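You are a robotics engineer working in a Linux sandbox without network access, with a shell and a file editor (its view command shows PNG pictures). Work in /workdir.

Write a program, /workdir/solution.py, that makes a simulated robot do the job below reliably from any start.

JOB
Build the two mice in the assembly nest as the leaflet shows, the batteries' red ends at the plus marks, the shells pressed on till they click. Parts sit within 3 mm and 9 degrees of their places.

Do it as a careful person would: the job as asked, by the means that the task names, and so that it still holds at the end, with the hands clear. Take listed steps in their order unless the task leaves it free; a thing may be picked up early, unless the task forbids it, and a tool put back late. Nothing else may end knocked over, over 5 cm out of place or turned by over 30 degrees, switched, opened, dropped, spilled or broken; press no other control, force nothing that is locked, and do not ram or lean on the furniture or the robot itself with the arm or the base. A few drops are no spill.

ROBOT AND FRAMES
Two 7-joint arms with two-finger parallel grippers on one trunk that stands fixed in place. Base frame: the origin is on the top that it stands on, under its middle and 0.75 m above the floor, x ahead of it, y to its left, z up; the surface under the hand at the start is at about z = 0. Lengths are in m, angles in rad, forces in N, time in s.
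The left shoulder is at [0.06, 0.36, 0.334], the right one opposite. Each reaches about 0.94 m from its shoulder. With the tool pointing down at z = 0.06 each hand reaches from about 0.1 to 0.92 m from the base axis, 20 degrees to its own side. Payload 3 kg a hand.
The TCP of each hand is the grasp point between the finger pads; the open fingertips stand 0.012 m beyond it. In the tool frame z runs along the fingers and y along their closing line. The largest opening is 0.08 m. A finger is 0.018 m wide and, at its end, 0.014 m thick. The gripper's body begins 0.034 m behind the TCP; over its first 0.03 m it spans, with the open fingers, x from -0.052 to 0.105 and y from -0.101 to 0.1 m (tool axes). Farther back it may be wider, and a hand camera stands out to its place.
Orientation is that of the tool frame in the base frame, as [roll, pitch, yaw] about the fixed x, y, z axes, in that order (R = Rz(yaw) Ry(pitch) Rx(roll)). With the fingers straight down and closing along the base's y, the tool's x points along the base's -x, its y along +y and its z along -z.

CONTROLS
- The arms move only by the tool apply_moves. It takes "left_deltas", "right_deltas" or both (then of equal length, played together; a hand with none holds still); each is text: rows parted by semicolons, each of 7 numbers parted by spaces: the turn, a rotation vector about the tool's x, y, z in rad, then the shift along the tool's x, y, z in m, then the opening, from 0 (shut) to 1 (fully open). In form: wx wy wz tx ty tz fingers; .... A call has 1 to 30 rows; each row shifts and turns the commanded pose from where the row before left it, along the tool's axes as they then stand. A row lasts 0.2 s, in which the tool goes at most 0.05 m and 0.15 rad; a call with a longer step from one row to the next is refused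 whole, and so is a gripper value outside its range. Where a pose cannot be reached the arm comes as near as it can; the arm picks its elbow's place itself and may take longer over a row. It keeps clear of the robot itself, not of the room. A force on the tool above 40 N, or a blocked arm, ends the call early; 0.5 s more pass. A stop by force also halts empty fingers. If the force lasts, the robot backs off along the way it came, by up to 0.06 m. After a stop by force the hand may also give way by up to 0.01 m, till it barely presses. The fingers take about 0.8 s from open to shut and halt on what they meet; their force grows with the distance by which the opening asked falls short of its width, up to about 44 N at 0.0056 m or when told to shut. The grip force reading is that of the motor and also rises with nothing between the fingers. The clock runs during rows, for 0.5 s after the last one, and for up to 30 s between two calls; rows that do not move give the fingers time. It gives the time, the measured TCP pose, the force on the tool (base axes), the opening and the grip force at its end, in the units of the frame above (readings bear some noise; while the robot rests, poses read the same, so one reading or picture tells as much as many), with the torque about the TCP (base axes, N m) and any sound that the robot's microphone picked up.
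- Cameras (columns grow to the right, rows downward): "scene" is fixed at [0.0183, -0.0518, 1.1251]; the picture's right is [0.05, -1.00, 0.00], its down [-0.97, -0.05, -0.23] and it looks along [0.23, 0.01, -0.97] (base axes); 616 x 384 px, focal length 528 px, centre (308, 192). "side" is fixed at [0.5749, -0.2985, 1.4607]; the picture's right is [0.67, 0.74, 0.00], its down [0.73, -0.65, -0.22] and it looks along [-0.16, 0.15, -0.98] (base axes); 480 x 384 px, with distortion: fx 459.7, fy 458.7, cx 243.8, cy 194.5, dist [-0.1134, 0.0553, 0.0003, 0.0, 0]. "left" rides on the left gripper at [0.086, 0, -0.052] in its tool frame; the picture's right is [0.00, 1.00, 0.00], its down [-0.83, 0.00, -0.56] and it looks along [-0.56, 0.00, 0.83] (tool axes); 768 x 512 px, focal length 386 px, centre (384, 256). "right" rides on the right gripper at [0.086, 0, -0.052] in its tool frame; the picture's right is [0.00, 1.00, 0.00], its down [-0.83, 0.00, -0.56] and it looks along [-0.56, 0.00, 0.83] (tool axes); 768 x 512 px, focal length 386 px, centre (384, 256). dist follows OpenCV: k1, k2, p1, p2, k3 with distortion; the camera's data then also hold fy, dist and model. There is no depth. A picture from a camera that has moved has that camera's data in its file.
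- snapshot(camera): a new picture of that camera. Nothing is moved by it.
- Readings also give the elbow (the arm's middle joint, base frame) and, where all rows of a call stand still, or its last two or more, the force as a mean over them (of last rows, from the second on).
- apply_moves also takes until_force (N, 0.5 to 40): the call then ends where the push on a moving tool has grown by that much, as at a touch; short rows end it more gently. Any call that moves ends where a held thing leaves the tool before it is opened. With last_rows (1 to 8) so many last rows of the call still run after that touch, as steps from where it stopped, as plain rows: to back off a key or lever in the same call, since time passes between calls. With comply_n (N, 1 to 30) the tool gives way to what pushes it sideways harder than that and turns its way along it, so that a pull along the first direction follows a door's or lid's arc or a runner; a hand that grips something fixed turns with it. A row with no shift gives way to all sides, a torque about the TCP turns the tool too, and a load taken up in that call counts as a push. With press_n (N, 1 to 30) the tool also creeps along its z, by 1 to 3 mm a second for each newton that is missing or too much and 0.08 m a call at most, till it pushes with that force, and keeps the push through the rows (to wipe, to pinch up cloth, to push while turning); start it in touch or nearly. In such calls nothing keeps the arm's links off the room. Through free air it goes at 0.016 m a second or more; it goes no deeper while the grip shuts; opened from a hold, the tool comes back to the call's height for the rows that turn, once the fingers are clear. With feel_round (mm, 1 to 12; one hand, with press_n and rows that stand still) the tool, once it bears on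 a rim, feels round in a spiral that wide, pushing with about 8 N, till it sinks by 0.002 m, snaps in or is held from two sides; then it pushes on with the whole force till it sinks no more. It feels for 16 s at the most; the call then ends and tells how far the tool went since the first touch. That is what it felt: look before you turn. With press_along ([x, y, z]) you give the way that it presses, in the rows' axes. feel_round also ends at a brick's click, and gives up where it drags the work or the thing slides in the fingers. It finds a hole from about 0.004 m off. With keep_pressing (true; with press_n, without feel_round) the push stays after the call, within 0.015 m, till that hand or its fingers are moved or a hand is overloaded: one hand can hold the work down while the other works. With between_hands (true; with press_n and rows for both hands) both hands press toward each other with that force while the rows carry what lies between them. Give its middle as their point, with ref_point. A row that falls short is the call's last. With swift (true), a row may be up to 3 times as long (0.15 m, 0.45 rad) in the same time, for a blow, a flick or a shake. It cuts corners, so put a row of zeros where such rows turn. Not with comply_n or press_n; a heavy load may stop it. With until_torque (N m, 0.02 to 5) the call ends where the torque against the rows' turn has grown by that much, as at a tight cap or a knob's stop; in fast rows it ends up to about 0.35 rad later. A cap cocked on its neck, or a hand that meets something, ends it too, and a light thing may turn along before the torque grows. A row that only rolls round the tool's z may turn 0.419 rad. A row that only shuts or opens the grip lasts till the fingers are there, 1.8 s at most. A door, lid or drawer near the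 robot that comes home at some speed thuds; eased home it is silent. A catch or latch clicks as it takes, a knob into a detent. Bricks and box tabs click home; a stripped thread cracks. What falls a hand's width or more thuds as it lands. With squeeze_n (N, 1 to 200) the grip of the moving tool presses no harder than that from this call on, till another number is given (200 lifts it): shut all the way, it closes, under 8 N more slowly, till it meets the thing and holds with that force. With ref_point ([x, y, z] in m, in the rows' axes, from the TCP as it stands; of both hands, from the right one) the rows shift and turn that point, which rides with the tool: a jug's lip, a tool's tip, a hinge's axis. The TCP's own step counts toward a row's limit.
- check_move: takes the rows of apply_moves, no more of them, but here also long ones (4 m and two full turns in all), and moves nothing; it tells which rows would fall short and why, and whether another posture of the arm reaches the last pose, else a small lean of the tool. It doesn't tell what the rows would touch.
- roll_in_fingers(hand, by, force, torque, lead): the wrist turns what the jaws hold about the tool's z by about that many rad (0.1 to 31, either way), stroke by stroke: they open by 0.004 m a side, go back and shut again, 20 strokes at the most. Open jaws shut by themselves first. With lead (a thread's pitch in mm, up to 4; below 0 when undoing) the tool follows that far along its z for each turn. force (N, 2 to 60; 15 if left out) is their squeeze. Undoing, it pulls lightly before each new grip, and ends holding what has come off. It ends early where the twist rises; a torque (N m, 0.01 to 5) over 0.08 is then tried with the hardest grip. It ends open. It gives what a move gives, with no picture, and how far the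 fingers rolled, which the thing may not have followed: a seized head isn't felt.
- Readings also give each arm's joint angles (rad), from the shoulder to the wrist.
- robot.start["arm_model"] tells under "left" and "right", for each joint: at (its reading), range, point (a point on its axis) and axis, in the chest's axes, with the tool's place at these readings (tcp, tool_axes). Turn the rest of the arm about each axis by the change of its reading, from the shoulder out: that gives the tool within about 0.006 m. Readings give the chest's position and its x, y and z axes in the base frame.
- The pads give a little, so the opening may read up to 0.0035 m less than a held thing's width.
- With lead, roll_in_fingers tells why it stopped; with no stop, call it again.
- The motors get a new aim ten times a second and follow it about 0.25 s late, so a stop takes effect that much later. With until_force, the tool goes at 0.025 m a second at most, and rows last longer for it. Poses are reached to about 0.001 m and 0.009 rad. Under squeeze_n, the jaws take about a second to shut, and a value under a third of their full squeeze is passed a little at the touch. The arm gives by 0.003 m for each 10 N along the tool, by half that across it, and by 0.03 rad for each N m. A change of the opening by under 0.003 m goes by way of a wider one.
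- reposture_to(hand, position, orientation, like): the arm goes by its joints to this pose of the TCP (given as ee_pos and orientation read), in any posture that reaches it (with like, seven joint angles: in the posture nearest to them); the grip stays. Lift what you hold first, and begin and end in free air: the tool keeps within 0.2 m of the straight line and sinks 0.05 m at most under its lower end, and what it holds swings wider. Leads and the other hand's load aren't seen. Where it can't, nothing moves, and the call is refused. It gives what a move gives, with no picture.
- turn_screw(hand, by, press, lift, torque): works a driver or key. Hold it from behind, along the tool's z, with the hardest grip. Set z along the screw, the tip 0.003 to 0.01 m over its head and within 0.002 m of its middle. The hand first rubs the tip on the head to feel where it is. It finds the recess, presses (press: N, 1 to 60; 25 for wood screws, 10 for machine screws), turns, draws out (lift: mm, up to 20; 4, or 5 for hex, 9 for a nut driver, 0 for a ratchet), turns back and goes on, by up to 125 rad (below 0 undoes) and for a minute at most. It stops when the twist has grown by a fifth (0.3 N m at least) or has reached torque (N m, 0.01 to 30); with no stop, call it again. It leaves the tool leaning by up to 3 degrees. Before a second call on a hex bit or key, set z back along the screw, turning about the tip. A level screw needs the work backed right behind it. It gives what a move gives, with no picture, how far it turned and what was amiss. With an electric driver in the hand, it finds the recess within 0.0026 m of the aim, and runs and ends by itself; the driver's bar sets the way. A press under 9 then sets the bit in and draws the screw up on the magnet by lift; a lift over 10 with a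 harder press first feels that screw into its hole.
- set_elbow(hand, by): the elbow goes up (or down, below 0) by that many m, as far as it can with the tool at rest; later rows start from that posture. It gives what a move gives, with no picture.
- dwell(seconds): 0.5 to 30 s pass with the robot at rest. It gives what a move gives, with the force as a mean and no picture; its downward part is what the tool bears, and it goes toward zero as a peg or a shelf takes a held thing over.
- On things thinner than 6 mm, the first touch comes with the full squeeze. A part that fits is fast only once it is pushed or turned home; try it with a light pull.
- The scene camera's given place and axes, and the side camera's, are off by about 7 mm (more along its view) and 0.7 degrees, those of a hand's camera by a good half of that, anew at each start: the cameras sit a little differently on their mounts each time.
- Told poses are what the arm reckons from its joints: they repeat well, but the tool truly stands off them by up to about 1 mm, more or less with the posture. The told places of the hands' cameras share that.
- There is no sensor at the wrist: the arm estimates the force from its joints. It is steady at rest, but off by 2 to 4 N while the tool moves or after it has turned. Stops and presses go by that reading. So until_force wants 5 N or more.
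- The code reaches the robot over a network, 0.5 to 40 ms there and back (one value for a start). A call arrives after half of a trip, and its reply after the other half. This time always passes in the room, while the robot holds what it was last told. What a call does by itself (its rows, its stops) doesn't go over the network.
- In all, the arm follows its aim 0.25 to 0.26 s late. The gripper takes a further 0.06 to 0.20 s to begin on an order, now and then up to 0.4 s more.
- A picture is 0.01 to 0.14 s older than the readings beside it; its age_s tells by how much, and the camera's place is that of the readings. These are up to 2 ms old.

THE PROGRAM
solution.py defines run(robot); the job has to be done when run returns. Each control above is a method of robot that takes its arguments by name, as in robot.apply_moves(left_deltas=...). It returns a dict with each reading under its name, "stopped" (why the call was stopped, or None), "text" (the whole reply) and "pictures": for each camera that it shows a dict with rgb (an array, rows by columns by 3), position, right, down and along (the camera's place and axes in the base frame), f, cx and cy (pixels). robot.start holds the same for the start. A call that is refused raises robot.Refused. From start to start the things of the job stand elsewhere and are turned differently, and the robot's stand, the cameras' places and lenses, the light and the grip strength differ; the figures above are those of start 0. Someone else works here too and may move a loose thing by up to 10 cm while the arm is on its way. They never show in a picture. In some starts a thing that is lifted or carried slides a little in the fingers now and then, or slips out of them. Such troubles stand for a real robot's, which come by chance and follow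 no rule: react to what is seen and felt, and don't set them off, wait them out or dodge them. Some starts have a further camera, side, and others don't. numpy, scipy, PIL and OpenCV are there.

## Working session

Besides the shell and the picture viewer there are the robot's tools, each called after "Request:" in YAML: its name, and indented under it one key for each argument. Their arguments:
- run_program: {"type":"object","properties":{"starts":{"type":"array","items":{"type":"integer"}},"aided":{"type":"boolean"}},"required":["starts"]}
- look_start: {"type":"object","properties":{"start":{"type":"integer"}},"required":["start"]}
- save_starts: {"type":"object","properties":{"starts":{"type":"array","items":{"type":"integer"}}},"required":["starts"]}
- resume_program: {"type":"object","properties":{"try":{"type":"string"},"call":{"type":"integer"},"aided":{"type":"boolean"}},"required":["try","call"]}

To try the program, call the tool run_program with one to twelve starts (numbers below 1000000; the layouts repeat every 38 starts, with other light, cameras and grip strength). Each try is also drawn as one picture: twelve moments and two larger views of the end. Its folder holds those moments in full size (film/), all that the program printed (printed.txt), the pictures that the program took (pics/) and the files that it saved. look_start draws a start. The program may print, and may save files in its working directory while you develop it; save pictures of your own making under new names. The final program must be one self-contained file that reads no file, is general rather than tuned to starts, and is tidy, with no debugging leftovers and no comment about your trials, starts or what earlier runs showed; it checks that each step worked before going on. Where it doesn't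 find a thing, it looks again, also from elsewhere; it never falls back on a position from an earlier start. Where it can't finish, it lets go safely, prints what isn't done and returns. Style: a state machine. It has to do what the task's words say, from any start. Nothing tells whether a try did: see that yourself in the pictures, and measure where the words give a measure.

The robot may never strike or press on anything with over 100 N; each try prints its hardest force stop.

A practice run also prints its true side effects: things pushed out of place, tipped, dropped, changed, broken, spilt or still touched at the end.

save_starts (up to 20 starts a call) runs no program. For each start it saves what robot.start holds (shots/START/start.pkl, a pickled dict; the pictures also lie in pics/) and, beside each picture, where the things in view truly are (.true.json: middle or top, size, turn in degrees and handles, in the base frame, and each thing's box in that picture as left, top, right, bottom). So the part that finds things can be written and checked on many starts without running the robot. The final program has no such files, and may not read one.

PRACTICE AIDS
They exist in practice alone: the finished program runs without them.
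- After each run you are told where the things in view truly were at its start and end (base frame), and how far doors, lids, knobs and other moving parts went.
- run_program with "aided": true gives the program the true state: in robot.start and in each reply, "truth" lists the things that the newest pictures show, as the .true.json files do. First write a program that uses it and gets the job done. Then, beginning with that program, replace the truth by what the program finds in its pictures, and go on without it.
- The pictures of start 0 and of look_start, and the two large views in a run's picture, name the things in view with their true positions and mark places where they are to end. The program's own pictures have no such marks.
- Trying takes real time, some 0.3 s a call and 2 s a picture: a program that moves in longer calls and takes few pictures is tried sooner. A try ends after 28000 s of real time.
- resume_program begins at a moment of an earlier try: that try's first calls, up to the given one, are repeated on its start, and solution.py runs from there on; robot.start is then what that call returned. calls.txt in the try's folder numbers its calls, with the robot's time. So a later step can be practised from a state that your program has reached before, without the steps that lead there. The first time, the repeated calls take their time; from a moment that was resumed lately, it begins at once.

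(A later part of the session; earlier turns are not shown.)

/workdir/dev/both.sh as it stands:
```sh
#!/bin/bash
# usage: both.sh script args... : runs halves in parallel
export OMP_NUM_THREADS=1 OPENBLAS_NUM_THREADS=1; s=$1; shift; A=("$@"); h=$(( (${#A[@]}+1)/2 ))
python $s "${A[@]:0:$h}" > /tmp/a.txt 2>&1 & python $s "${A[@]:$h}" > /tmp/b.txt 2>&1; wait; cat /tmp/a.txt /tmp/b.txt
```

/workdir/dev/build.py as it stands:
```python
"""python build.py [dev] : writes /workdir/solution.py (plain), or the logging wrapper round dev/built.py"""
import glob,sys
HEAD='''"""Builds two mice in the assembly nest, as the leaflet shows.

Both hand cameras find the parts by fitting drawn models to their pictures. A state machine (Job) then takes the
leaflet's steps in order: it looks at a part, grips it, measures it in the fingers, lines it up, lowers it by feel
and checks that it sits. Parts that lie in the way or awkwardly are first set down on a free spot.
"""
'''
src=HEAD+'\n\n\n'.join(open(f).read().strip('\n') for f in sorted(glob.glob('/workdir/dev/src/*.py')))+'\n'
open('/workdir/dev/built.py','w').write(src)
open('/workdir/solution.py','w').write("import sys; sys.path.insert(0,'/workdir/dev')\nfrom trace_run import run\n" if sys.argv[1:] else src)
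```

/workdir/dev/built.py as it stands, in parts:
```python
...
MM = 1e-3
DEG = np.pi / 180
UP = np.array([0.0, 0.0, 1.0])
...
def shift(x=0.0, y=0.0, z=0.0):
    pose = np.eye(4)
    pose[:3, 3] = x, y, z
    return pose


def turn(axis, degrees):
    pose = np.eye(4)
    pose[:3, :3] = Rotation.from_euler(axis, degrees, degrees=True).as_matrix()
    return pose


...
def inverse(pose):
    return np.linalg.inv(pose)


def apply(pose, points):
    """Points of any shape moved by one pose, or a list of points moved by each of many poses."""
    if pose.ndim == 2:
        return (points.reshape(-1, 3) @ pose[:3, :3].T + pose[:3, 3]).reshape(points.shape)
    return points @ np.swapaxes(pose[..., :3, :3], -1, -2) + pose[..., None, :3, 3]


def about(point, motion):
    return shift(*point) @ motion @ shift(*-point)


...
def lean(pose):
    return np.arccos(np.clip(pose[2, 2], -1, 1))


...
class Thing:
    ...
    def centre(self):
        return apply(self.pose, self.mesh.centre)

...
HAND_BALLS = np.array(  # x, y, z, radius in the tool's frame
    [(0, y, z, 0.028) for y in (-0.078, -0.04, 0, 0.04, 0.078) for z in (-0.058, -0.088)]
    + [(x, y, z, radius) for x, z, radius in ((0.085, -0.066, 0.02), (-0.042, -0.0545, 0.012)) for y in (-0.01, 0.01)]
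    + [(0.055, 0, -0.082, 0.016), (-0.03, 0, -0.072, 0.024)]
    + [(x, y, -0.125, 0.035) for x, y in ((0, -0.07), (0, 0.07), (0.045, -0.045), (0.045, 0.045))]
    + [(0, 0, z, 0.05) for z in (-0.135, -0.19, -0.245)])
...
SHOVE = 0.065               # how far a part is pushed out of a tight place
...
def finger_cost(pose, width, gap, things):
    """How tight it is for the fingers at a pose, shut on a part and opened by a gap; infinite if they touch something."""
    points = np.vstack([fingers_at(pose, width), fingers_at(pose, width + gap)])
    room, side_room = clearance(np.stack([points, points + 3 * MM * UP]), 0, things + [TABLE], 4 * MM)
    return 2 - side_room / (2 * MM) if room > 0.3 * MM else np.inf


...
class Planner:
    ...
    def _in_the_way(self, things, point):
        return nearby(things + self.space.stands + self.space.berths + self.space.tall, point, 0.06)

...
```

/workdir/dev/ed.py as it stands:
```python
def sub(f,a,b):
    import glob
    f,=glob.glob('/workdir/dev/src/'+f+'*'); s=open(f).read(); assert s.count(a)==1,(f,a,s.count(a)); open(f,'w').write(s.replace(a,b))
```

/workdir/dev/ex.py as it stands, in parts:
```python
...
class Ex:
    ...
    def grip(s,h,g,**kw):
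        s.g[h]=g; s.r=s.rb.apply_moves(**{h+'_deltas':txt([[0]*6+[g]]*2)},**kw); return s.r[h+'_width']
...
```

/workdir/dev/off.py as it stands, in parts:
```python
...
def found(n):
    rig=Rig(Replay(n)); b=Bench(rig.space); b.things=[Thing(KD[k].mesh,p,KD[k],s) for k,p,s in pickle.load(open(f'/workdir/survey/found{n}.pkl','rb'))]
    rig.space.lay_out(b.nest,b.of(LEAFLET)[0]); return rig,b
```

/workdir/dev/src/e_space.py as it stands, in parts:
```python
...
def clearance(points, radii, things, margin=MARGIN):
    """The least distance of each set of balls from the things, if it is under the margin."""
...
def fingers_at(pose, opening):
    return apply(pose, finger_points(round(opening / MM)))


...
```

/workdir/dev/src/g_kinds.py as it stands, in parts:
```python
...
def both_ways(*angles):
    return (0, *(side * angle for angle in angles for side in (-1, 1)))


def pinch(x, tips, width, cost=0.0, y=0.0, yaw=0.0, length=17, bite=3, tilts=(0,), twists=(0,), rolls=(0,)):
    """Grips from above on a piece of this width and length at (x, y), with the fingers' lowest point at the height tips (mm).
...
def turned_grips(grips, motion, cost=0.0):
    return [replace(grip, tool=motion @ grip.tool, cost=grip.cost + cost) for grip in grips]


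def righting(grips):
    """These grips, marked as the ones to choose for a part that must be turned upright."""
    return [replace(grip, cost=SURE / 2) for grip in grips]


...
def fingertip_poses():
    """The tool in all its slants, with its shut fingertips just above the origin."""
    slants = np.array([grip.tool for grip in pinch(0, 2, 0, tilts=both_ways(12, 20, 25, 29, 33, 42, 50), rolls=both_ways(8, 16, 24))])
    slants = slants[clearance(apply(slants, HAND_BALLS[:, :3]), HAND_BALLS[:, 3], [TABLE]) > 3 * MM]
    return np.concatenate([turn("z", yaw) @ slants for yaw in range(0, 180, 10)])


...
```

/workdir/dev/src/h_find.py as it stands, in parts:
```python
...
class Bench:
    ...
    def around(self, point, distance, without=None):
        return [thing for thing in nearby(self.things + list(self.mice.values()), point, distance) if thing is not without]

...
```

```bash
cd /workdir/dev; cat > /tmp/d.py <<'E'
import sys; sys.path.insert(0,'/workdir/dev')
from off import *
rig,b=found(34); P=Planner(rig.space,b); self=P
for a in rig.arms: a.joints=a.rest
part=min(b.parts,key=lambda t:np.hypot(*(t.centre[:2]-(.275,.15))))
b.things=[t for t in b.things if t is part or not t.kind.grips or t.kind.clicks]
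others=b.around(part.centre,.3,part)
for angle in (180,100,0):
        frame = shift(*part.centre[:2], max(part.points[:, 2].min(), 0)) @ turn("z", angle)
        outline, way = apply(inverse(frame), part.points), frame[:3, 0]
        close, breadth, push = self._in_the_way(others, part.centre), np.ptp(outline[:, 1]), shift(*way * SHOVE)
        poses = np.concatenate([shift(outline[:, 0].min() - 0.012, side * breadth) @ fingertip_poses() for side in both_ways(0.2, 0.36)])
        spread = (np.abs(poses[:, 1, 1]) > 0.9) & (np.abs(poses[:, 2, 1]) < 0.1) & (np.abs(poses[:, 1, 3]) < 0.1 * breadth)
        costs = 1 - spread + 4 * np.abs(poses[:, 1, 3]) / breadth + (1 + poses[:, 2, 2])
        poses = frame @ poses
        balls, room = apply(poses, HAND_BALLS[:, :3]), np.full(len(poses), 0.01)
        for share, thing in itertools.product((0, 1, 0.5), close + self.space.fixed):
            free = room > 0
            room[free] = np.minimum(room[free], clearance(balls[free] + share * push[:3, 3], HAND_BALLS[:, 3], [thing], 0.01))
        steps, reaches = np.arange(0.03, -0.04, -0.002)[:, None, None] * way, []
        print(angle,(room>0).sum()); L=[]
        for k in sorted(np.flatnonzero(room > 0), key=lambda k: costs[k] - 400 * room[k])[:60]:
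            gap = 0.45 * breadth * spread[k]
            points = fingers_at(poses[k], gap)[::3]
            touching = clearance(np.vstack([points, points + 0.006 * UP]) + steps, 0, [part], 0.004) < 0.002
            pose = shift(*steps[min(np.flatnonzero(touching).max(initial=0) + 1, len(steps) - 1), 0]) @ poses[k]
            cost = [finger_cost(shift(*way * SHOVE * share) @ pose, gap, 0, close) for share in (0, 0.33, 0.67, 1)]
            L.append((int(spread[k]),np.isfinite(cost).astype(int).tolist()))
        print(Counter(map(str,L)))
E
python /tmp/d.py; cat src/e_space.py | sed -n 1,75p
```

```text
180 9039
Counter({'(1, [0, 0, 0, 1])': 60})
100 9177
Counter({'(1, [0, 1, 1, 1])': 50, '(1, [0, 0, 1, 1])': 10})
0 8031
Counter({'(1, [0, 0, 0, 0])': 57, '(1, [1, 0, 0, 0])': 3})
# ---------------------------------------------------------------- free space and ways through it

BENCH_DEPTH = 0.715     # the wall stands this far ahead
HEADROOM = 0.06         # all that lies on the bench, and the finished mice, stay below this
MARGIN = 0.025          # the room that a travelling arm keeps, where it can
SHY_OF_OTHER, SHY_OF_SELF = 0.022, 0.011    # the robot stops an arm this far from the other one, and from itself
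SHY_OF_SHOULDER = 0.205                     # and may stop a wrist this far from the other shoulder

SLAB = Mesh(box(0, 0, 4000, 4000, -2000, 0, "table"))
TABLE = Thing(SLAB, shift())


def clearance(points, radii, things, margin=MARGIN):
    """The least distance of each set of balls from the things, if it is under the margin."""
    room = np.full(points.shape[:-1], np.inf)
    for thing in things:
        local = apply(inverse(thing.pose), points)
        near = np.maximum(thing.mesh.low - local, local - thing.mesh.high).max(-1) - radii < margin
        if near.any():
            spots = local[near]
            outside = np.min([(spots @ planes[:, :3].T + planes[:, 3]).max(-1) for planes in thing.mesh.hulls], axis=0)
            room[near] = np.minimum(room[near], outside)
    return np.minimum((room - radii).min(-1), margin)


def ball_gap(centres, radii, other_centres, other_radii):
    squares = (dot(centres, centres)[..., None] + dot(other_centres, other_centres)[..., None, :]
               - 2 * centres @ np.swapaxes(other_centres, -1, -2))
    return (np.sqrt(np.abs(squares)) - radii[:, None] - other_radii).min((-1, -2))


def corners(mesh):
    return np.array(list(itertools.product(*zip(mesh.low, mesh.high))))


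@functools.cache
def finger_points(opening):
    mesh = fingers_mesh(opening)
    points = np.vstack([np.linspace(a, b, int(np.linalg.norm(b - a) / 0.003) + 2) for a, b in mesh.points[mesh.edges]])
    return np.unique(points[points[:, 2] > -0.036].round(4), axis=0)


def fingers_at(pose, opening):
    return apply(pose, finger_points(round(opening / MM)))


class Space:
    """The walls, the post and whatever else stands tall, and ways for an arm between them."""

    def __init__(self, arms):
        self.arms = arms
        self.side_wall = Thing(SLAB, shift(y=-0.6) @ turn("x", -90))
        self.berths = [Thing(berth_mesh(), shift(*arm.shoulder[:2])) for arm in arms]
        self.stands = [Thing(post_mesh(), shift())] + [Thing(plinth_mesh(), shift(*arm.shoulder[:2])) for arm in arms]
        self.fixed = [Thing(SLAB, shift(x=BENCH_DEPTH) @ turn("y", -90)), self.side_wall] + self.stands
        self.tall = [Thing(Mesh(box(600, 0, 300, 3000, 0, 270, "paper")), shift())]
        self.random = np.random.default_rng(1)

    def lay_out(self, nest, leaflet):
        """The bench ends to the right of this station, and another station begins to its left."""
        y = nest.pose[1, 3]
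        self.side_wall.pose[1, 3] = y - 0.68
        self.tall = [leaflet, Thing(Mesh(box(800, 500, 1000, 1000, 0, 270, "paper")), shift(y=y + 0.6))]

    def other(self, arm):
        return self.arms[arm.name == "left"]

    def admits(self, points):
        return clearance(points, 0, self.fixed + self.tall + self.berths) > 0.012

    def body_room(self, arm, joints, things, beside):
        """The room round an arm's links and hand, with the other arm at the joint angles beside."""
        other = self.other(arm)
        balls, radii, links = arm.balls(joints).astype(np.float32), arm.radii.astype(np.float32), arm.ball_links
        outer, far, root = links > 1, links > 3, links <= 1
```

```bash
cd /workdir/dev; sed -n 1,68p src/b_models.py; cat t_fall.py
```

```text
# ---------------------------------------------------------------- the things of the job
# Each is drawn standing on z = 0 (round ones about their middle), with x toward the mouse's wheel end.

LENGTH, BREADTH, TAPER = 53.15, 28.65, 0.041    # the half sizes of a mouse's outline, and how it narrows


def mouse_outline(inset):
    angles = (np.arange(48) + 0.5) * np.pi / 24
    ring = np.c_[np.cos(angles), np.sin(angles)]
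    ring /= (np.abs(ring) ** 3).sum(1, keepdims=True) ** (1 / 3)
    return ring * (LENGTH - inset, BREADTH - inset) * np.c_[np.ones(48), 1 - TAPER * ring[:, 0]]


def fork(x, y, bottom, notch, paint):
    solids = box(x, y, 10, 3.4, bottom, notch, paint)
    for side in (-1, 1):
        solids += loft([level(oblong(x + side * (10 - wide) / 2, y, wide, 3.4), notch + up)
                        for wide, up in ((3.25, 0), (3.25, 2), (1.5, 4))], paint)
    return solids


def base_mesh(paint):
    solids = loft([level(mouse_outline(inset), z) for inset, z in ((1.4, 0), (0, 5.7), (0.1, 6), (3, 6), (3, 8))], paint)
    solids += loft([level(oblong(-35, 0, *size), z) for size, z in (
        ((10.9, 18.4), 8), ((10.9, 18.4), 15), ((5.15, 12.65), 15), ((5.15, 12.65), 8.1))], [paint, paint, "hole"])
    solids += box(31.4, 0, 2.9, 23.8, 8, 10.3, paint) + lathe(8, 0, [(4, 8), (4, 9.15)], "lens")
    solids += box(-14, 9.05, 2.1, 4.8, 8, 8.1, "hole")
    for side in (-1, 1):
        solids += lathe(6, side * 11.5, [(3.5, 8), (3.5, 10.5), (1.6, 10.5), (1.6, 13.9), (0.6, 16)], paint, 10)
        solids += box(-16, side * 23.85, 6, 0.6, 8, 16.2, paint)
        for end in (-1, 1):
            solids += loft([level(oblong(-16 + end * (7.1 + cut), side * 16.5, 2.9 - 2 * cut, 3), z)
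                            for cut, z in ((0, 8), (0, 12.4), (0.85, 14.4))], paint)
    return Mesh(solids)


def board_mesh():
    solids = box(0, 0, 40.8, 35.7, 0, 1.4, "green") + box(-12, 0, 10.8, 9.9, 1.4, 4.2, "black")
    for side in (-1, 1):
        solids += box(12.9, side * 14.45, 12.5, 5.6, 1.4, 7.6, "black")
        solids += box(15.2, side * 14.45, 1.6, 2.9, 7.6, 8.8, "cream")
        solids += fork(7.95, side * 5.6, 1.4, 13, "cream") + lathe(-13.2, side * 11.5, [(1.9, -0.05), (1.9, 0.5)], "hole", 10)
        for pad in range(3):
            solids += box(-5.75 + 4 * pad, side * 12.6, 1.65, 3.3, 1.4, 2.2, "gold")
    return Mesh(solids)


def wheel_mesh():
    solids = lathe(0, 0, [(9, -3.4), (10.7, -2.3), (10.7, 2.3), (9, 3.4)], "tyre", 24)
    for ends in ((-8.55, -3.4), (3.4, 8.55)):
        solids += lathe(0, 0, [(1.6, z) for z in ends], "cream", 10)
    return Mesh(moved(solids, turn("x", 90)))


def battery_mesh():
    """Its red end points along -y."""
    profile = [(4.7, -21.85), (5.12, -21.1), (5.12, 9.3), (5.12, 20.7), (4.7, 21.4), (1.7, 21.4), (1.7, 22.4)]
    return Mesh(moved(lathe(0, 0, profile, ["plate", "cell", "red", "plate", "plate", "plate"], 20), turn("x", 90)))


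def receiver_mesh():
    def ring(inset, z):
        x, y = 3.76 - inset, 7.8 - inset
        half = np.array([(x, 0.7 - y), (x, y - 0.7), (x - 0.7, y), (0.7 - x, y)])
        return level(np.vstack([half, -half]), z)
    cap = loft([ring(0.5, 11.4), ring(0, 12), ring(0, 17.6), ring(0.5, 18.2)], "black")
    return Mesh(cap + box(0, 0, 4.4, 11.9, 0, 11.4, "steel"))

"""dry run of the planner on fallen parts: n,kindword,restindex[,seed]"""
from off import *
def test(n,word,ri,seed=0):
    rig,b=found(n); P=Planner(rig.space,b); out=[]; t0=time.time(); R=np.random.default_rng(seed+100*n)
    for a in rig.arms: a.joints=a.rest
    part=None
    for step in STEPS:
        for c,k in step.items():
            p=b.of(k)[0]
            if word in k.name and c=='blue': part=p; break
            b.things.remove(p); b.built.append(p)
            if c in b.mice: m=b.mice[c]; m.mesh=m.mesh.joined(p.mesh,k.seat)
            else: p.pose=b.nest.pose@k.seat; b.mice[c]=replace(p)
        if part: break
    kind=part.kind; rest=(kind.rests+kind.falls)[ri]; start=part.centre
    for _ in range(200):
        f=R.uniform(0,1); spot=(f*start+(1-f)*b.nest.centre)[:2]+R.normal(size=2)*0.02
        part.pose=shift(*spot)@turn('z',R.uniform(0,360))@resting(part.mesh,rest)
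        if clearance(part.points+2*MM*UP,0,b.around(part.centre,.1,part)+rig.space.fixed)>.002: break
    out.append('at %s'%(part.centre*1e3).round())
    for _ in range(6):
        pick=P.fetch(part,['blue'])
        if not pick:
            o=P.remedy(part,['blue'])
            if isinstance(o,Reach): out.append('SHOVE'); part.pose=o.push@part.pose; continue
            out.append('STUCK %s'%(o and o.kind.name)); break
        a=pick.arm; a.load=part; a.grip=pick.grip.held; d=P.destination(pick,['blue']); a.load=None
        out.append('%s g%.1f c%.1f tilt%.0f/%.0f'%(a.name[0],pick.grip.cost,pick.cost,180-lean(pick.pose)/DEG,180-lean(d.pose)/DEG))
        if d.colour: out.append('SEATED'); break
        part.pose=d.target; P.spoilt[kind]+=3
        if d.host: out.append('->holder'); continue
        slant,rest=max([*zip(kind.rests,kind.rests),*kind.topples,*zip(kind.falls,kind.falls)],key=lambda sr:max(turn(*sr[0])[2,:3]@(part.pose@t)[2,:3] for t in kind.twins))
        twin=max(kind.twins,key=lambda t:turn(*slant)[2,:3]@(part.pose@t)[2,:3])
        part.pose=part.pose@twin@inverse(resting(part.mesh,slant))@resting(part.mesh,rest)
        out.append('->%s%s drop%.0f;'%(slant,'' if slant==rest else rest,d.drop*1e3))
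    print(n,kind.name,ri,'%.0fs'%(time.time()-t0),' '.join(out),flush=True)
for a in sys.argv[1:]:
    n,w,*r=a.split(','); test(int(n),w,*map(int,r))
```

```bash
cd /workdir/dev; cat > e1.py <<'E'
from ed import sub
sub('g_','''        grips += righting(grip for grip in raising if lean(grip.tool) > 90 * DEG)
    return grips
''','''        grips += righting(grip for grip in raising if lean(grip.tool) > 90 * DEG)
        for aside, (across, heading, middle) in itertools.product((0, -5, 5), ((width, yaw, 14.8), (18.2, 90 - yaw, 9.1))):
            x, y = turn("z", heading)[:2, 0] * aside        # off centre or from end to end, for one that lies close to something
            grips += turned_grips(pinch(x, middle - 2.8, across, y=y, yaw=heading), about(middle * MM * UP, turn(axis, side)), 2)
    return grips
''')
sub('i_','''        for k in sorted(np.flatnonzero(room > 0), key=lambda k: costs[k] - 400 * room[k])[:60]:
''','''        order = [k for k in np.argsort(costs - 400 * room) if room[k] > 0]
        for k in [k for k in order if spread[k]][:30] + [k for k in order if not spread[k]][:50]:
''')
E
python e1.py; ./both.sh t_plan.py 34 9 17 33 | cut -c1-200; V=1 python t_plan.py 34
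```

```text
34 19s 
9 13s SHOVE receiver [-61.  22.] gap0 tilt14 c2.4
17 15s nest nest ~whibutshe:r g3.6 c11.2 SHOVE blue button shell [-61. -22.] gap0 tilt34 c3.4
33 30s nest SHOVE circuit board [-32.  56.] gap0 tilt21 c7.2 ~cirboa:l g4.8 c14.4
34 21s blubas:l g0.0 c0.2 whibas:l g0.0 c0.6 cirboa:r g0.0 c0.6 ~cirboa:r g1.2 c8.0 cirboa:l g0.0 c0.5 whe:r g0.0 c0.2 whe:l g0.0 c1.6 bat:r g0.0 c2.5 bat:r g0.0 c3.0 rec:l g0.0 c0.4 ~rec:r g2.0 c8.2 rec:l g0.1 c3.1 whibutshe:l g0.0 c1.0 blubutshe:r g0.0 c1.4 whibatcov:r g0.0 c2.2 ~blubatcov:r g0.6 c7.3 blubatcov:r g0.0 c9.4
```

```bash
cd /workdir/dev; python build.py dev
```

```text
(no output)
```

Request:
run_program:
  starts: [99,105,111,127,72,94,388,389,390,391,392,393]
  aided: true

```text
start 99: the program ran to its end; ended at 829 s after 478 calls; force stops 0; side effects: none; picture: runs/032_start99/film.png
truly, at the start (base frame, m): white mouse base middle [0.427, 0.187, 0.008], turned -96.0 degrees; circuit board middle [0.448, 0.492, 0.009], turned -27.0 degrees; scroll wheel middle [0.307, 0.334, 0.026], turned -70.0 degrees; red-tipped battery middle [0.447, 0.425, 0.005], turned -48.0 degrees; small receiver middle [0.453, -0.063, 0.009], turned -166.0 degrees; blue mouse base middle [0.535, -0.347, 0.008], turned 159.0 degrees; circuit board middle [0.221, -0.338, 0.009], turned -63.0 degrees; scroll wheel middle [0.267, -0.166, 0.026], turned -83.0 degrees; red-tipped battery middle [0.4, -0.318, 0.005], turned -51.0 degrees; small receiver middle [0.484, -0.035, 0.009], turned 81.0 degrees; white button shell middle [0.229, 0.148, 0.015], turned -26.0 degrees; white battery cover middle [0.489, 0.314, 0.015], turned 84.0 degrees; blue button shell middle [0.422, -0.134, 0.015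], turned 26.0 degrees; blue battery cover middle [0.409, -0.226, 0.015], turned 32.0 degrees; leaflet middle [0.619, 0.04, 0.133], turned -90.0 degrees; parts holder middle [0.307, 0.334, 0.014], turned -70.0 degrees
truly, at the end (base frame, m): white mouse base middle [0.366, 0.094, 0.028], turned -89.0 degrees; circuit board middle [0.385, 0.095, 0.039], turned -89.0 degrees; scroll wheel middle [0.393, 0.095, 0.045], turned -88.0 degrees; red-tipped battery middle [0.35, 0.094, 0.033], turned -88.0 degrees; blue mouse base middle [0.365, -0.014, 0.028], turned -91.0 degrees; circuit board middle [0.384, -0.015, 0.039], turned -92.0 degrees; scroll wheel middle [0.392, -0.015, 0.045], turned -91.0 degrees; red-tipped battery middle [0.349, -0.014, 0.033], turned -92.0 degrees; small receiver middle [0.33, 0.093, 0.037], turned 92.0 degrees; white button shell middle [0.393, 0.095, 0.043], turned -90.0 degrees; white battery cover middle [0.339, 0.093, 0.042], turned -89.0 degrees; blue button shell middle [0.392, -0.015, 0.043], turned -92.0 degrees; blue battery cover middle [0.339, -0.014, 0.042], turned -91.0 degrees
[439] Setback in LOWER: the blue battery cover came to rest +7.7 mm off its height
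[478] Both mice are built. | real 1336s wait 1034s

start 105: the program ran to its end; ended at 809 s after 441 calls; force stops 0; side effects: none; picture: runs/032_start105/film.png
truly, at the start (base frame, m): white mouse base middle [0.424, 0.129, 0.008], turned -94.0 degrees; circuit board middle [0.441, -0.037, 0.017], turned -81.0 degrees; scroll wheel middle [0.23, 0.147, 0.026], turned -91.0 degrees; red-tipped battery middle [0.193, 0.232, 0.017], turned -88.0 degrees; small receiver middle [0.319, 0.298, 0.009], turned 43.0 degrees; blue mouse base middle [0.438, -0.271, 0.008], turned 155.0 degrees; circuit board middle [0.195, -0.023, 0.009], turned -130.0 degrees; scroll wheel middle [0.207, -0.279, 0.026], turned -103.0 degrees; red-tipped battery middle [0.616, -0.385, 0.005], turned -59.0 degrees; small receiver middle [0.108, -0.102, 0.009], turned 18.0 degrees; white button shell middle [0.437, 0.267, 0.015], turned 62.0 degrees; white battery cover middle [0.517, 0.25, 0.015], turned 86.0 degrees; blue button shell middle [0.329, -0.21, 0.015], turned -13.0 degrees; blue battery cover middle [0.426, -0.421, 0.015], turned -4.0 degrees; leaflet middle [0.614, -0.1, 0.133], turned -91.0 degrees
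truly, at the end (base frame, m): white mouse base middle [0.365, -0.006, 0.028], turned -89.0 degrees; circuit board middle [0.385, -0.116, 0.039], turned -89.0 degrees; scroll wheel middle [0.392, -0.005, 0.045], turned -89.0 degrees; red-tipped battery middle [0.349, -0.006, 0.033], turned -89.0 degrees; small receiver middle [0.331, -0.116, 0.037], turned 91.0 degrees; blue mouse base middle [0.366, -0.116, 0.028], turned -89.0 degrees; circuit board middle [0.384, -0.006, 0.039], turned -89.0 degrees; scroll wheel middle [0.393, -0.116, 0.045], turned -89.0 degrees; red-tipped battery middle [0.351, -0.116, 0.033], turned -89.0 degrees; white button shell middle [0.393, -0.005, 0.042], turned -89.0 degrees; white battery cover middle [0.339, -0.006, 0.042], turned -89.0 degrees; blue button shell middle [0.393, -0.115, 0.042], turned -90.0 degrees; blue battery cover middle [0.34, -0.116, 0.042], turned -90.0 degrees
[441] Both mice are built. | real 1319s wait 1006s

start 111: the program ran to its end; ended at 979 s after 561 calls; force stops 0; side effects: none; picture: runs/032_start111/film.png
truly, at the start (base frame, m): white mouse base middle [0.138, 0.135, 0.008], turned 142.0 degrees; circuit board middle [0.484, 0.144, 0.009], turned 155.0 degrees; scroll wheel middle [0.28, 0.235, 0.026], turned -90.0 degrees; red-tipped battery middle [0.253, 0.108, 0.005], turned -126.0 degrees; small receiver middle [0.345, 0.239, 0.009], turned 89.0 degrees; blue mouse base middle [0.249, -0.415, 0.008], turned -138.0 degrees; circuit board middle [0.344, -0.075, 0.029], turned -89.0 degrees; scroll wheel middle [0.259, -0.233, 0.026], turned -68.0 degrees; red-tipped battery middle [0.477, -0.251, 0.005], turned -67.0 degrees; small receiver middle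 [0.145, -0.058, 0.009], turned -169.0 degrees; white button shell middle [0.51, 0.358, 0.015], turned -22.0 degrees; white battery cover middle [0.309, 0.426, 0.015], turned 148.0 degrees; blue button shell middle [0.237, -0.049, 0.015], turned 136.0 degrees; blue battery cover middle [0.576, -0.397, 0.015], turned 39.0 degrees; leaflet middle [0.619, -0.01, 0.133], turned -90.0 degrees; parts holder middle [0.28, 0.235, 0.014], turned -90.0 degrees
truly, at the end (base frame, m): white mouse base middle [0.366, 0.044, 0.028], turned -88.0 degrees; circuit board middle [0.385, 0.045, 0.039], turned -87.0 degrees; scroll wheel middle [0.393, 0.046, 0.045], turned -88.0 degrees; red-tipped battery middle [0.35, 0.044, 0.033], turned -87.0 degrees; small receiver middle [0.331, 0.043, 0.037], turned 93.0 degrees; blue mouse base middle [0.366, -0.065, 0.028], turned -90.0 degrees; circuit board middle [0.385, -0.064, 0.039], turned -90.0 degrees; scroll wheel middle [0.393, -0.064, 0.045], turned -91.0 degrees; red-tipped battery middle [0.35, -0.065, 0.033], turned -90.0 degrees; white button shell middle [0.393, 0.045, 0.042], turned -88.0 degrees; white battery cover middle [0.34, 0.043, 0.042], turned -89.0 degrees; blue button shell middle [0.393, -0.065, 0.042], turned -90.0 degrees; blue battery cover middle [0.34, -0.065, 0.042], turned -89.0 degrees
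[102] Setback in GRASP: the blue base doesn't show where it lay
[107] Setback in EXAMINE: the blue base seems to lie elsewhere
[126] Setback in ALIGN: the blue base has shifted in the fingers
[522] Setback in ALIGN: the white battery cover has shifted in the fingers
[561] Both mice are built. | real 1550s wait 1198s

start 127: the program ran to its end; ended at 976 s after 556 calls; force stops 0; side effects: none; picture: runs/032_start127/film.png
truly, at the start (base frame, m): white mouse base middle [0.284, 0.365, 0.008], turned -59.0 degrees; circuit board middle [0.15, 0.076, 0.009], turned -42.0 degrees; scroll wheel middle [0.197, 0.134, 0.026], turned -63.0 degrees; red-tipped battery middle [0.436, -0.105, 0.013], turned 145.0 degrees; blue mouse base middle [0.381, -0.215, 0.008], turned -73.0 degrees; circuit board middle [0.167, -0.267, 0.009], turned 16.0 degrees; scroll wheel middle [0.266, -0.27, 0.026], turned -90.0 degrees; red-tipped battery middle [0.192, -0.032, 0.005], turned -62.0 degrees; small receiver middle [0.487, -0.158, 0.009], turned -175.0 degrees; white button shell middle [0.53, 0.338, 0.015], turned 13.0 degrees; white battery cover middle [0.408, 0.114, 0.015], turned 17.0 degrees; blue button shell middle [0.383, -0.347, 0.015], turned -174.0 degrees; blue battery cover middle [0.561, -0.405, 0.015], turned 165.0 degrees; leaflet middle [0.619, -0.06, 0.133], turned -90.0 degrees; parts holder middle [0.266, -0.27, 0.014], turned -90.0 degrees
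truly, at the end (base frame, m): white mouse base middle [0.365, -0.006, 0.028], turned -90.0 degrees; circuit board middle [0.384, -0.006, 0.039], turned -90.0 degrees; scroll wheel middle [0.392, -0.006, 0.045], turned -90.0 degrees; red-tipped battery middle [0.35, -0.116, 0.033], turned -89.0 degrees; small receiver middle [0.332, -0.115, 0.037], turned 90.0 degrees; blue mouse base middle [0.366, -0.115, 0.028], turned -90.0 degrees; circuit board middle [0.386, -0.115, 0.039], turned -90.0 degrees; scroll wheel middle [0.394, -0.116, 0.045], turned -89.0 degrees; red-tipped battery middle [0.349, -0.005, 0.033], turned -90.0 degrees; white button shell middle [0.392, -0.006, 0.042], turned -89.0 degrees; white battery cover middle [0.339, -0.006, 0.042], turned -90.0 degrees; blue button shell middle [0.394, -0.115, 0.042], turned -90.0 degrees; blue battery cover middle [0.34, -0.115, 0.042], turned -90.0 degrees
[92] Setback in ALIGN: the left arm was stopped: stopped (left hand): the held thing left the tool; the commanded p
[136] Setback in ALIGN: the blue base has shifted in the fingers
[185] Setback in GRASP: the left arm was stopped: it fell short
[427] Setback in ALIGN: the left arm was stopped: stopped (left hand): the held thing left the tool; the commanded p
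[438] Setback in GRASP: the white button shell doesn't show where it lay
[476] Setback in EXAMINE: the white button shell seems to lie elsewhere
[556] Both mice are built. | real 1548s wait 1177s

start 72: the program ran to its end; ended at 919 s after 510 calls; force stops 0; side effects: none; picture: runs/032_start72/film.png
truly, at the start (base frame, m): white mouse base middle [0.532, 0.086, 0.008], turned 43.0 degrees; circuit board middle [0.446, 0.293, 0.009], turned 98.0 degrees; scroll wheel middle [0.293, 0.049, 0.026], turned -91.0 degrees; red-tipped battery middle [0.15, 0.083, 0.005], turned -121.0 degrees; small receiver middle [0.275, 0.15, 0.004], turned 88.0 degrees; blue mouse base middle [0.201, -0.132, 0.008], turned -147.0 degrees; circuit board middle [0.241, -0.555, 0.009], turned 108.0 degrees; scroll wheel middle [0.227, -0.323, 0.026], turned -90.0 degrees; red-tipped battery middle [0.46, -0.419, 0.005], turned 41.0 degrees; small receiver middle [0.314, -0.296, 0.009], turned 115.0 degrees; white button shell middle [0.419, 0.05, 0.015], turned 14.0 degrees; white battery cover middle [0.335, 0.246, 0.015], turned -5.0 degrees; blue button shell middle [0.441, -0.341, 0.015], turned -47.0 degrees; blue battery cover middle [0.498, -0.493, 0.015], turned 19.0 degrees; leaflet middle [0.609, -0.209, 0.133], turned -87.0 degrees; parts holder middle [0.227, -0.323, 0.014], turned -90.0 degrees
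truly, at the end (base frame, m): white mouse base middle [0.365, -0.106, 0.028], turned -90.0 degrees; circuit board middle [0.385, -0.105, 0.039], turned -90.0 degrees; scroll wheel middle [0.393, -0.106, 0.045], turned -90.0 degrees; red-tipped battery middle [0.348, -0.106, 0.033], turned -90.0 degrees; small receiver middle [0.33, -0.106, 0.037], turned 90.0 degrees; blue mouse base middle [0.365, -0.215, 0.028], turned -90.0 degrees; circuit board middle [0.384, -0.216, 0.039], turned -91.0 degrees; scroll wheel middle [0.392, -0.216, 0.045], turned -90.0 degrees; red-tipped battery middle [0.349, -0.216, 0.033], turned -90.0 degrees; white button shell middle [0.392, -0.106, 0.042], turned -89.0 degrees; white battery cover middle [0.338, -0.105, 0.042], turned -90.0 degrees; blue button shell middle [0.392, -0.215, 0.042], turned -90.0 degrees; blue battery cover middle [0.338, -0.215, 0.042], turned -90.0 degrees
[416] Setback in ALIGN: the white battery cover has shifted in the fingers
[510] Both mice are built. | real 1462s wait 1117s

start 94: the program ran to its end; ended at 839 s after 497 calls; force stops 0; side effects: none; picture: runs/032_start94/film.png
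truly, at the start (base frame, m): white mouse base middle [0.392, 0.23, 0.008], turned -84.0 degrees; circuit board middle [0.481, 0.335, 0.009], turned -91.0 degrees; scroll wheel middle [0.28, 0.285, 0.026], turned -90.0 degrees; red-tipped battery middle [0.366, 0.027, 0.013], turned -141.0 degrees; small receiver middle [0.215, 0.1, 0.009], turned 113.0 degrees; blue mouse base middle [0.409, -0.127, 0.008], turned -83.0 degrees; circuit board middle [0.335, -0.361, 0.009], turned -128.0 degrees; scroll wheel middle [0.267, -0.187, 0.026], turned -97.0 degrees; red-tipped battery middle [0.163, -0.184, 0.005], turned 134.0 degrees; small receiver middle [0.238, -0.053, 0.009], turned -53.0 degrees; white button shell middle [0.526, 0.413, 0.015], turned -98.0 degrees; white battery cover middle [0.184, 0.336, 0.015], turned -100.0 degrees; blue button shell middle [0.43, -0.247, 0.015], turned -145.0 degrees; blue battery cover middle [0.592, -0.344, 0.015], turned -22.0 degrees; leaflet middle [0.592, 0.019, 0.133], turned -89.0 degrees; parts holder middle [0.267, -0.187, 0.014], turned -97.0 degrees
truly, at the end (base frame, m): white mouse base middle [0.365, 0.095, 0.028], turned -90.0 degrees; circuit board middle [0.384, 0.094, 0.039], turned -91.0 degrees; scroll wheel middle [0.392, 0.094, 0.045], turned -90.0 degrees; red-tipped battery middle [0.347, -0.014, 0.033], turned -90.0 degrees; small receiver middle [0.33, 0.095, 0.037], turned 90.0 degrees; blue mouse base middle [0.364, -0.014, 0.028], turned -90.0 degrees; circuit board middle [0.383, -0.014, 0.039], turned -90.0 degrees; scroll wheel middle [0.39, -0.014, 0.045], turned -90.0 degrees; red-tipped battery middle [0.348, 0.094, 0.033], turned -90.0 degrees; small receiver middle [0.329,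 -0.015, 0.037], turned -90.0 degrees; white button shell middle [0.392, 0.095, 0.042], turned -90.0 degrees; white battery cover middle [0.339, 0.095, 0.042], turned -90.0 degrees; blue button shell middle [0.391, -0.014, 0.042], turned -90.0 degrees; blue battery cover middle [0.338, -0.014, 0.042], turned -90.0 degrees
[53] Setback in GRASP: the white base doesn't show where it lay
[59] Setback in EXAMINE: the white base seems to lie elsewhere
[346] Setback in LOWER: the blue button shell came to rest +4.8 mm off its height
[497] Both mice are built. | real 1376s wait 1069s

start 388: the program ran to its end; ended at 1324 s after 694 calls; force stops 1, the hardest at 40 N; side effects: none; picture: runs/032_start388/film.png
truly, at the start (base frame, m): white mouse base middle [0.357, 0.157, 0.008], turned -73.0 degrees; circuit board middle [0.192, 0.096, 0.009], turned 51.0 degrees; scroll wheel middle [0.21, 0.252, 0.026], turned -71.0 degrees; red-tipped battery middle [0.312, 0.273, 0.005], turned 177.0 degrees; small receiver middle [0.109, -0.008, 0.009], turned 171.0 degrees; blue mouse base middle [0.408, -0.183, 0.008], turned 17.0 degrees; circuit board middle [0.181, -0.031, 0.009], turned -115.0 degrees; scroll wheel middle [0.295, -0.272, 0.026], turned -87.0 degrees; red-tipped battery middle [0.177, -0.081, 0.005], turned -62.0 degrees; small receiver middle [0.49, -0.045, 0.009], turned -141.0 degrees; white button shell middle [0.477, 0.223, 0.015], turned 176.0 degrees; white battery cover middle [0.411, 0.4, 0.015], turned -21.0 degrees; blue button shell middle [0.393, -0.312, 0.015], turned 143.0 degrees; blue battery cover middle [0.349, -0.443, 0.015], turned 84.0 degrees; leaflet middle [0.619, -0.01, 0.133], turned -90.0 degrees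; parts holder middle [0.21, 0.252, 0.014], turned -71.0 degrees
truly, at the end (base frame, m): white mouse base middle [0.364, 0.044, 0.028], turned -91.0 degrees; circuit board middle [0.385, -0.065, 0.039], turned -90.0 degrees; scroll wheel middle [0.39, 0.043, 0.045], turned -92.0 degrees; red-tipped battery middle [0.348, 0.045, 0.033], turned -92.0 degrees; small receiver middle [0.329, 0.045, 0.037], turned 89.0 degrees; blue mouse base middle [0.365, -0.065, 0.028], turned -90.0 degrees; circuit board middle [0.383, 0.044, 0.039], turned -92.0 degrees; scroll wheel middle [0.393, -0.065, 0.045], turned -90.0 degrees; red-tipped battery middle [0.35, -0.065, 0.033], turned -90.0 degrees; small receiver middle [0.33, -0.066, 0.037], turned 91.0 degrees; white button shell middle [0.391, 0.043, 0.042], turned -91.0 degrees; white battery cover middle [0.337, 0.045, 0.042], turned -91.0 degrees; blue button shell middle [0.393, -0.065, 0.042], turned -90.0 degrees; blue battery cover middle [0.339, -0.065, 0.042], turned -91.0 degrees
[38] Setback in ALIGN: TEST drop of the blue base
[113] Setback in ALIGN: TEST drop of the circuit board
[201] Setback in ALIGN: TEST drop of the wheel
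[245] Setback in ALIGN: TEST drop of the wheel
[312] Setback in ALIGN: TEST drop of the battery
[613] Setback in ALIGN: TEST drop of the white battery cover
[694] Both mice are built. | real 2146s wait 1526s

start 389: the program ran to its end; ended at 669 s after 310 calls; force stops 0; side effects: none; picture: runs/032_start389/film.png
truly, at the start (base frame, m): white mouse base middle [0.303, 0.241, 0.008], turned -59.0 degrees; circuit board middle [0.276, 0.454, 0.009], turned -105.0 degrees; scroll wheel middle [0.148, 0.172, 0.026], turned -107.0 degrees; red-tipped battery middle [0.177, -0.119, 0.005], turned -41.0 degrees; small receiver middle [0.222, 0.051, 0.009], turned 123.0 degrees; blue mouse base middle [0.436, -0.142, 0.008], turned -75.0 degrees; circuit board middle [0.164, -0.189, 0.009], turned -146.0 degrees; scroll wheel middle [0.273, -0.201, 0.026], turned -93.0 degrees; red-tipped battery middle [0.385, -0.25, 0.005], turned -121.0 degrees; small receiver middle [0.286, -0.098, 0.004], turned -52.0 degrees; white button shell middle [0.517, 0.332, 0.015], turned 71.0 degrees; white battery cover middle [0.503, 0.433, 0.015], turned -179.0 degrees; blue button shell middle [0.464, -0.261, 0.015], turned 83.0 degrees; blue battery cover middle [0.218, -0.024, 0.015], turned 31.0 degrees; leaflet middle [0.608, -0.001, 0.133], turned -90.0 degrees; parts holder middle [0.273, -0.201, 0.014], turned -93.0 degrees
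truly, at the end (base frame, m): white mouse base middle [0.365, 0.095, 0.028], turned -90.0 degrees; circuit board middle [0.385, 0.095, 0.039], turned -89.0 degrees; scroll wheel middle [0.148, 0.172, 0.026], turned -107.0 degrees; red-tipped battery middle [0.177, -0.119, 0.005], turned -41.0 degrees; small receiver middle [0.222, 0.051, 0.009], turned 123.0 degrees; blue mouse base middle [0.366, -0.015, 0.028], turned -90.0 degrees; circuit board middle [0.346, -0.18, 0.011], turned 89.0 degrees; scroll wheel middle [0.273, -0.201, 0.026], turned -93.0 degrees; red-tipped battery middle [0.385, -0.25, 0.005], turned -121.0 degrees; small receiver middle [0.286, -0.098, 0.004], turned -52.0 degrees; white button shell middle [0.517, 0.332, 0.015], turned 71.0 degrees; white battery cover middle [0.503, 0.433, 0.015], turned -179.0 degrees; blue button shell middle [0.464, -0.261, 0.015], turned 83.0 degrees; blue battery cover middle [0.218, -0.024, 0.015], turned 31.0 degrees
[38] Setback in ALIGN: TEST drop of the white base
[109] Setback in ALIGN: TEST drop of the circuit board
[129] Setback in ALIGN: the circuit board has shifted in the fingers
[168] Setback in EXAMINE: what seemed to be a circuit board doesn't look like one from close by
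[172] Setback in EXAMINE: the circuit board isn't where it was
[279] Setback in EXAMINE: what seemed to be a circuit board doesn't look like one from close by
[310] Not built in: the blue mouse's circuit board, the white mouse's wheel, the blue mouse's wheel, the white mouse | real 1231s wait 682s

start 390: the program ran to its end; ended at 1278 s after 464 calls; force stops 0; side effects: none; picture: runs/032_start390/film.png
truly, at the start (base frame, m): white mouse base middle [0.401, 0.257, 0.008], turned -86.0 degrees; circuit board middle [0.196, 0.297, 0.009], turned 148.0 degrees; scroll wheel middle [0.28, 0.285, 0.026], turned -90.0 degrees; red-tipped battery middle [0.172, 0.022, 0.005], turned 38.0 degrees; small receiver middle [0.486, 0.169, 0.009], turned -128.0 degrees; blue mouse base middle [0.363, -0.108, 0.008], turned 97.0 degrees; circuit board middle [0.508, -0.24, 0.009], turned 102.0 degrees; scroll wheel middle [0.184, -0.126, 0.026], turned -117.0 degrees; red-tipped battery middle [0.174, -0.327, 0.005], turned 103.0 degrees; small receiver middle [0.223, 0.042, 0.009], turned 19.0 degrees; white button shell middle [0.397, 0.431, 0.015], turned -132.0 degrees; white battery cover middle [0.562, 0.353, 0.015], turned 40.0 degrees; blue button shell middle [0.423, -0.306, 0.015], turned -178.0 degrees; blue battery cover middle [0.253, -0.313, 0.015], turned -158.0 degrees; leaflet middle [0.617, 0.038, 0.133], turned -92.0 degrees
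truly, at the end (base frame, m): white mouse base middle [0.365, 0.096, 0.028], turned -90.0 degrees; circuit board middle [0.384, 0.096, 0.039], turned -90.0 degrees; scroll wheel middle [0.392, 0.096, 0.045], turned -89.0 degrees; red-tipped battery middle [0.172, 0.022, 0.005], turned 38.0 degrees; small receiver middle [0.486, 0.169, 0.009], turned -128.0 degrees; blue mouse base middle [0.365, -0.015, 0.028], turned -90.0 degrees; circuit board middle [0.385, -0.015, 0.039], turned -91.0 degrees; scroll wheel middle [0.365, -0.038, 0.038], turned -94.0 degrees; red-tipped battery middle [0.174, -0.327, 0.005], turned 103.0 degrees; small receiver middle [0.223, 0.042, 0.009], turned 19.0 degrees; white button shell middle [0.421, 0.261, 0.015], turned -180.0 degrees; white battery cover middle [0.42, 0.382, 0.015], turned -179.0 degrees; blue button shell middle [0.421, -0.306, 0.015], turned -177.0 degrees; blue battery cover middle [0.253, -0.313, 0.015], turned -158.0 degrees
[93] Setback in ALIGN: TEST drop of the blue base
[187] Setback in ALIGN: TEST drop of the circuit board
[229] Setback in ALIGN: TEST drop of the wheel
[239] Setback in EXAMINE: what seemed to be a wheel doesn't look like one from close by
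[276] Setback in EXAMINE: the wheel seems to lie elsewhere
[462] Setback in EXAMINE: the wheel seems to lie elsewhere
[464] Not built in: the blue mouse's wheel, the white mouse's battery, the blue mouse's battery, the white mouse's r | real 2302s wait 1267s

start 391: the program ran to its end; ended at 1164 s after 461 calls; force stops 0; side effects: none; picture: runs/032_start391/film.png
truly, at the start (base frame, m): white mouse base middle [0.228, -0.088, 0.008], turned 42.0 degrees; circuit board middle [0.169, 0.134, 0.009], turned 51.0 degrees; scroll wheel middle [0.275, 0.161, 0.026], turned -91.0 degrees; red-tipped battery middle [0.358, 0.184, 0.005], turned 40.0 degrees; small receiver middle [0.46, 0.09, 0.009], turned 156.0 degrees; blue mouse base middle [0.415, -0.282, 0.008], turned 178.0 degrees; circuit board middle [0.375, 0.013, 0.029], turned -34.0 degrees; scroll wheel middle [0.286, -0.299, 0.026], turned -85.0 degrees; red-tipped battery middle [0.508, -0.371, 0.005], turned -95.0 degrees; small receiver middle [0.36, -0.279, 0.009], turned 82.0 degrees; white button shell middle [0.394, 0.112, 0.015], turned -57.0 degrees; white battery cover middle [0.605, 0.305, 0.015], turned -75.0 degrees; blue button shell middle [0.12, -0.137, 0.015], turned 79.0 degrees; blue battery cover middle [0.531, -0.529, 0.015], turned -105.0 degrees; leaflet middle [0.612, -0.115, 0.133], turned -91.0 degrees; parts holder middle [0.285, -0.299, 0.014], turned -85.0 degrees
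truly, at the end (base frame, m): white mouse base middle [0.366, -0.005, 0.028], turned -90.0 degrees; circuit board middle [0.385, -0.114, 0.039], turned -90.0 degrees; scroll wheel middle [0.373, 0.033, 0.018], turned -89.0 degrees; red-tipped battery middle [0.358, 0.184, 0.005], turned 40.0 degrees; small receiver middle [0.462, 0.094, 0.009], turned 124.0 degrees; blue mouse base middle [0.365, -0.115, 0.028], turned -90.0 degrees; circuit board middle [0.385, -0.006, 0.039], turned -90.0 degrees; scroll wheel middle [0.393, -0.114, 0.045], turned -90.0 degrees; red-tipped battery middle [0.508, -0.371, 0.005], turned -95.0 degrees; small receiver middle [0.36, -0.279, 0.009], turned 82.0 degrees; white button shell middle [0.394, 0.112, 0.015], turned -57.0 degrees; white battery cover middle [0.18, -0.021, 0.015], turned -135.0 degrees; blue button shell middle [0.12, -0.137, 0.015], turned 79.0 degrees; blue battery cover middle [0.531, -0.529, 0.015], turned -105.0 degrees
[63] Setback in ALIGN: TEST drop of the blue base
[158] Setback in ALIGN: the white base has shifted in the fingers
[185] Setback in ALIGN: TEST drop of the circuit board
[275] Setback in ALIGN: TEST drop of the wheel
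[322] Setback in ALIGN: TEST drop of the wheel
[458] Setback in EXAMINE: the wheel seems to lie elsewhere
[461] Not built in: the white mouse's wheel, the white mouse's battery, the blue mouse's battery, the white mouse's  | real 2100s wait 1192s

start 392: the program ran to its end; ended at 1587 s after 572 calls; force stops 0; side effects: none; picture: runs/032_start392/film.png
truly, at the start (base frame, m): white mouse base middle [0.412, 0.213, 0.008], turned -94.0 degrees; circuit board middle [0.146, 0.202, 0.015], turned -116.0 degrees; scroll wheel middle [0.206, 0.226, 0.026], turned -59.0 degrees; red-tipped battery middle [0.337, 0.048, 0.013], turned 107.0 degrees; blue mouse base middle [0.303, -0.189, 0.008], turned -105.0 degrees; circuit board middle [0.086, -0.101, 0.016], turned 50.0 degrees; scroll wheel middle [0.143, -0.116, 0.026], turned -83.0 degrees; red-tipped battery middle [0.305, -0.278, 0.005], turned 51.0 degrees; white button shell middle [0.41, 0.323, 0.015], turned -115.0 degrees; white battery cover middle [0.395, 0.426, 0.015], turned 69.0 degrees; blue button shell middle [0.429, -0.239, 0.015], turned -75.0 degrees; blue battery cover middle [0.453, -0.347, 0.015], turned 76.0 degrees; leaflet middle [0.6, -0.022, 0.133], turned -84.0 degrees; parts holder middle [0.206, 0.226, 0.014], turned -59.0 degrees
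truly, at the end (base frame, m): white mouse base middle [0.366, 0.095, 0.028], turned -90.0 degrees; circuit board middle [0.385, 0.096, 0.039], turned -90.0 degrees; scroll wheel middle [0.394, 0.096, 0.045], turned -90.0 degrees; red-tipped battery middle [0.56, -0.32, 0.005], turned 90.0 degrees; blue mouse base middle [0.365, -0.015, 0.028], turned -90.0 degrees; circuit board middle [0.384, -0.015, 0.039], turned -90.0 degrees; scroll wheel middle [0.299, -0.072, 0.018], turned -87.0 degrees; red-tipped battery middle [0.305, -0.278, 0.005], turned 51.0 degrees; white button shell middle [0.54, -0.44, 0.015], turned -180.0 degrees; white battery cover middle [0.34, 0.26, 0.015], turned 0.0 degrees; blue button shell middle [0.429, -0.239, 0.015], turned -75.0 degrees; blue battery cover middle [0.453, -0.347, 0.015], turned 76.0 degrees
[101] Setback in ALIGN: TEST drop of the white base
[160] Setback in EXAMINE: what seemed to be a circuit board doesn't look like one from close by
[168] Setback in EXAMINE: what seemed to be a circuit board doesn't look like one from close by
[219] Setback in ALIGN: TEST drop of the circuit board
[251] Setback in EXAMINE: the circuit board isn't where it was
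[570] Setback in EXAMINE: the wheel isn't where it was
[572] Not built in: the blue mouse's wheel, the white mouse's battery, the blue mouse's battery, the white mouse's r | real 2793s wait 1537s

start 393: the program ran to its end; ended at 421 s after 187 calls; force stops 0; side effects: none; picture: runs/032_start393/film.png
truly, at the start (base frame, m): white mouse base middle [0.284, 0.365, 0.008], turned -59.0 degrees; circuit board middle [0.15, 0.076, 0.009], turned -42.0 degrees; scroll wheel middle [0.197, 0.134, 0.026], turned -63.0 degrees; red-tipped battery middle [0.436, -0.105, 0.013], turned 145.0 degrees; small receiver middle [0.202, -0.186, 0.009], turned 133.0 degrees; blue mouse base middle [0.381, -0.215, 0.008], turned -73.0 degrees; circuit board middle [0.167, -0.267, 0.009], turned 16.0 degrees; scroll wheel middle [0.266, -0.27, 0.026], turned -90.0 degrees; red-tipped battery middle [0.192, -0.032, 0.005], turned -62.0 degrees; small receiver middle [0.487, -0.158, 0.009], turned -175.0 degrees; white button shell middle [0.53, 0.338, 0.015], turned 13.0 degrees; white battery cover middle [0.408, 0.114, 0.015], turned 17.0 degrees; blue button shell middle [0.383, -0.347, 0.015], turned -174.0 degrees; blue battery cover middle [0.561, -0.405, 0.015], turned 165.0 degrees; leaflet middle [0.619, -0.06, 0.133], turned -90.0 degrees; parts holder middle [0.266, -0.27, 0.014], turned -90.0 degrees
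truly, at the end (base frame, m): white mouse base middle [0.365, -0.004, 0.028], turned -90.0 degrees; circuit board middle [0.15, 0.076, 0.009], turned -42.0 degrees; scroll wheel middle [0.197, 0.134, 0.026], turned -63.0 degrees; red-tipped battery middle [0.14, -0.12, 0.005], turned -89.0 degrees; small receiver middle [0.202, -0.186, 0.009], turned 133.0 degrees; blue mouse base middle [0.373, -0.065, 0.016], turned -76.0 degrees; circuit board middle [0.167, -0.267, 0.009], turned 16.0 degrees; scroll wheel middle [0.266, -0.27, 0.026], turned -90.0 degrees; red-tipped battery middle [0.192, -0.032, 0.005], turned -62.0 degrees; small receiver middle [0.487, -0.158, 0.009], turned -175.0 degrees; white button shell middle [0.53, 0.338, 0.015], turned 13.0 degrees; white battery cover middle [0.408, 0.114, 0.015], turned 17.0 degrees; blue button shell middle [0.383, -0.347, 0.015], turned -174.0 degrees; blue battery cover middle [0.561, -0.405, 0.015], turned 165.0 degrees
[40] Setback in ALIGN: the left arm was stopped: stopped (left hand): the held thing left the tool; the commanded p
[110] Setback in ALIGN: the left arm was stopped: stopped (left hand): the held thing left the tool; the commanded p
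[153] Setback in ALIGN: TEST drop of the blue base
[159] Setback in PLAN: there is no way to grip the blue base
[161] Setback in PLAN: there is no way to grip the blue base
[185] Setback in PLAN: there is no way to grip the blue base
[187] Not built in: the blue mouse's blue base, the white mouse's circuit board, the blue mouse's circuit board, the | real 824s wait 445s
```

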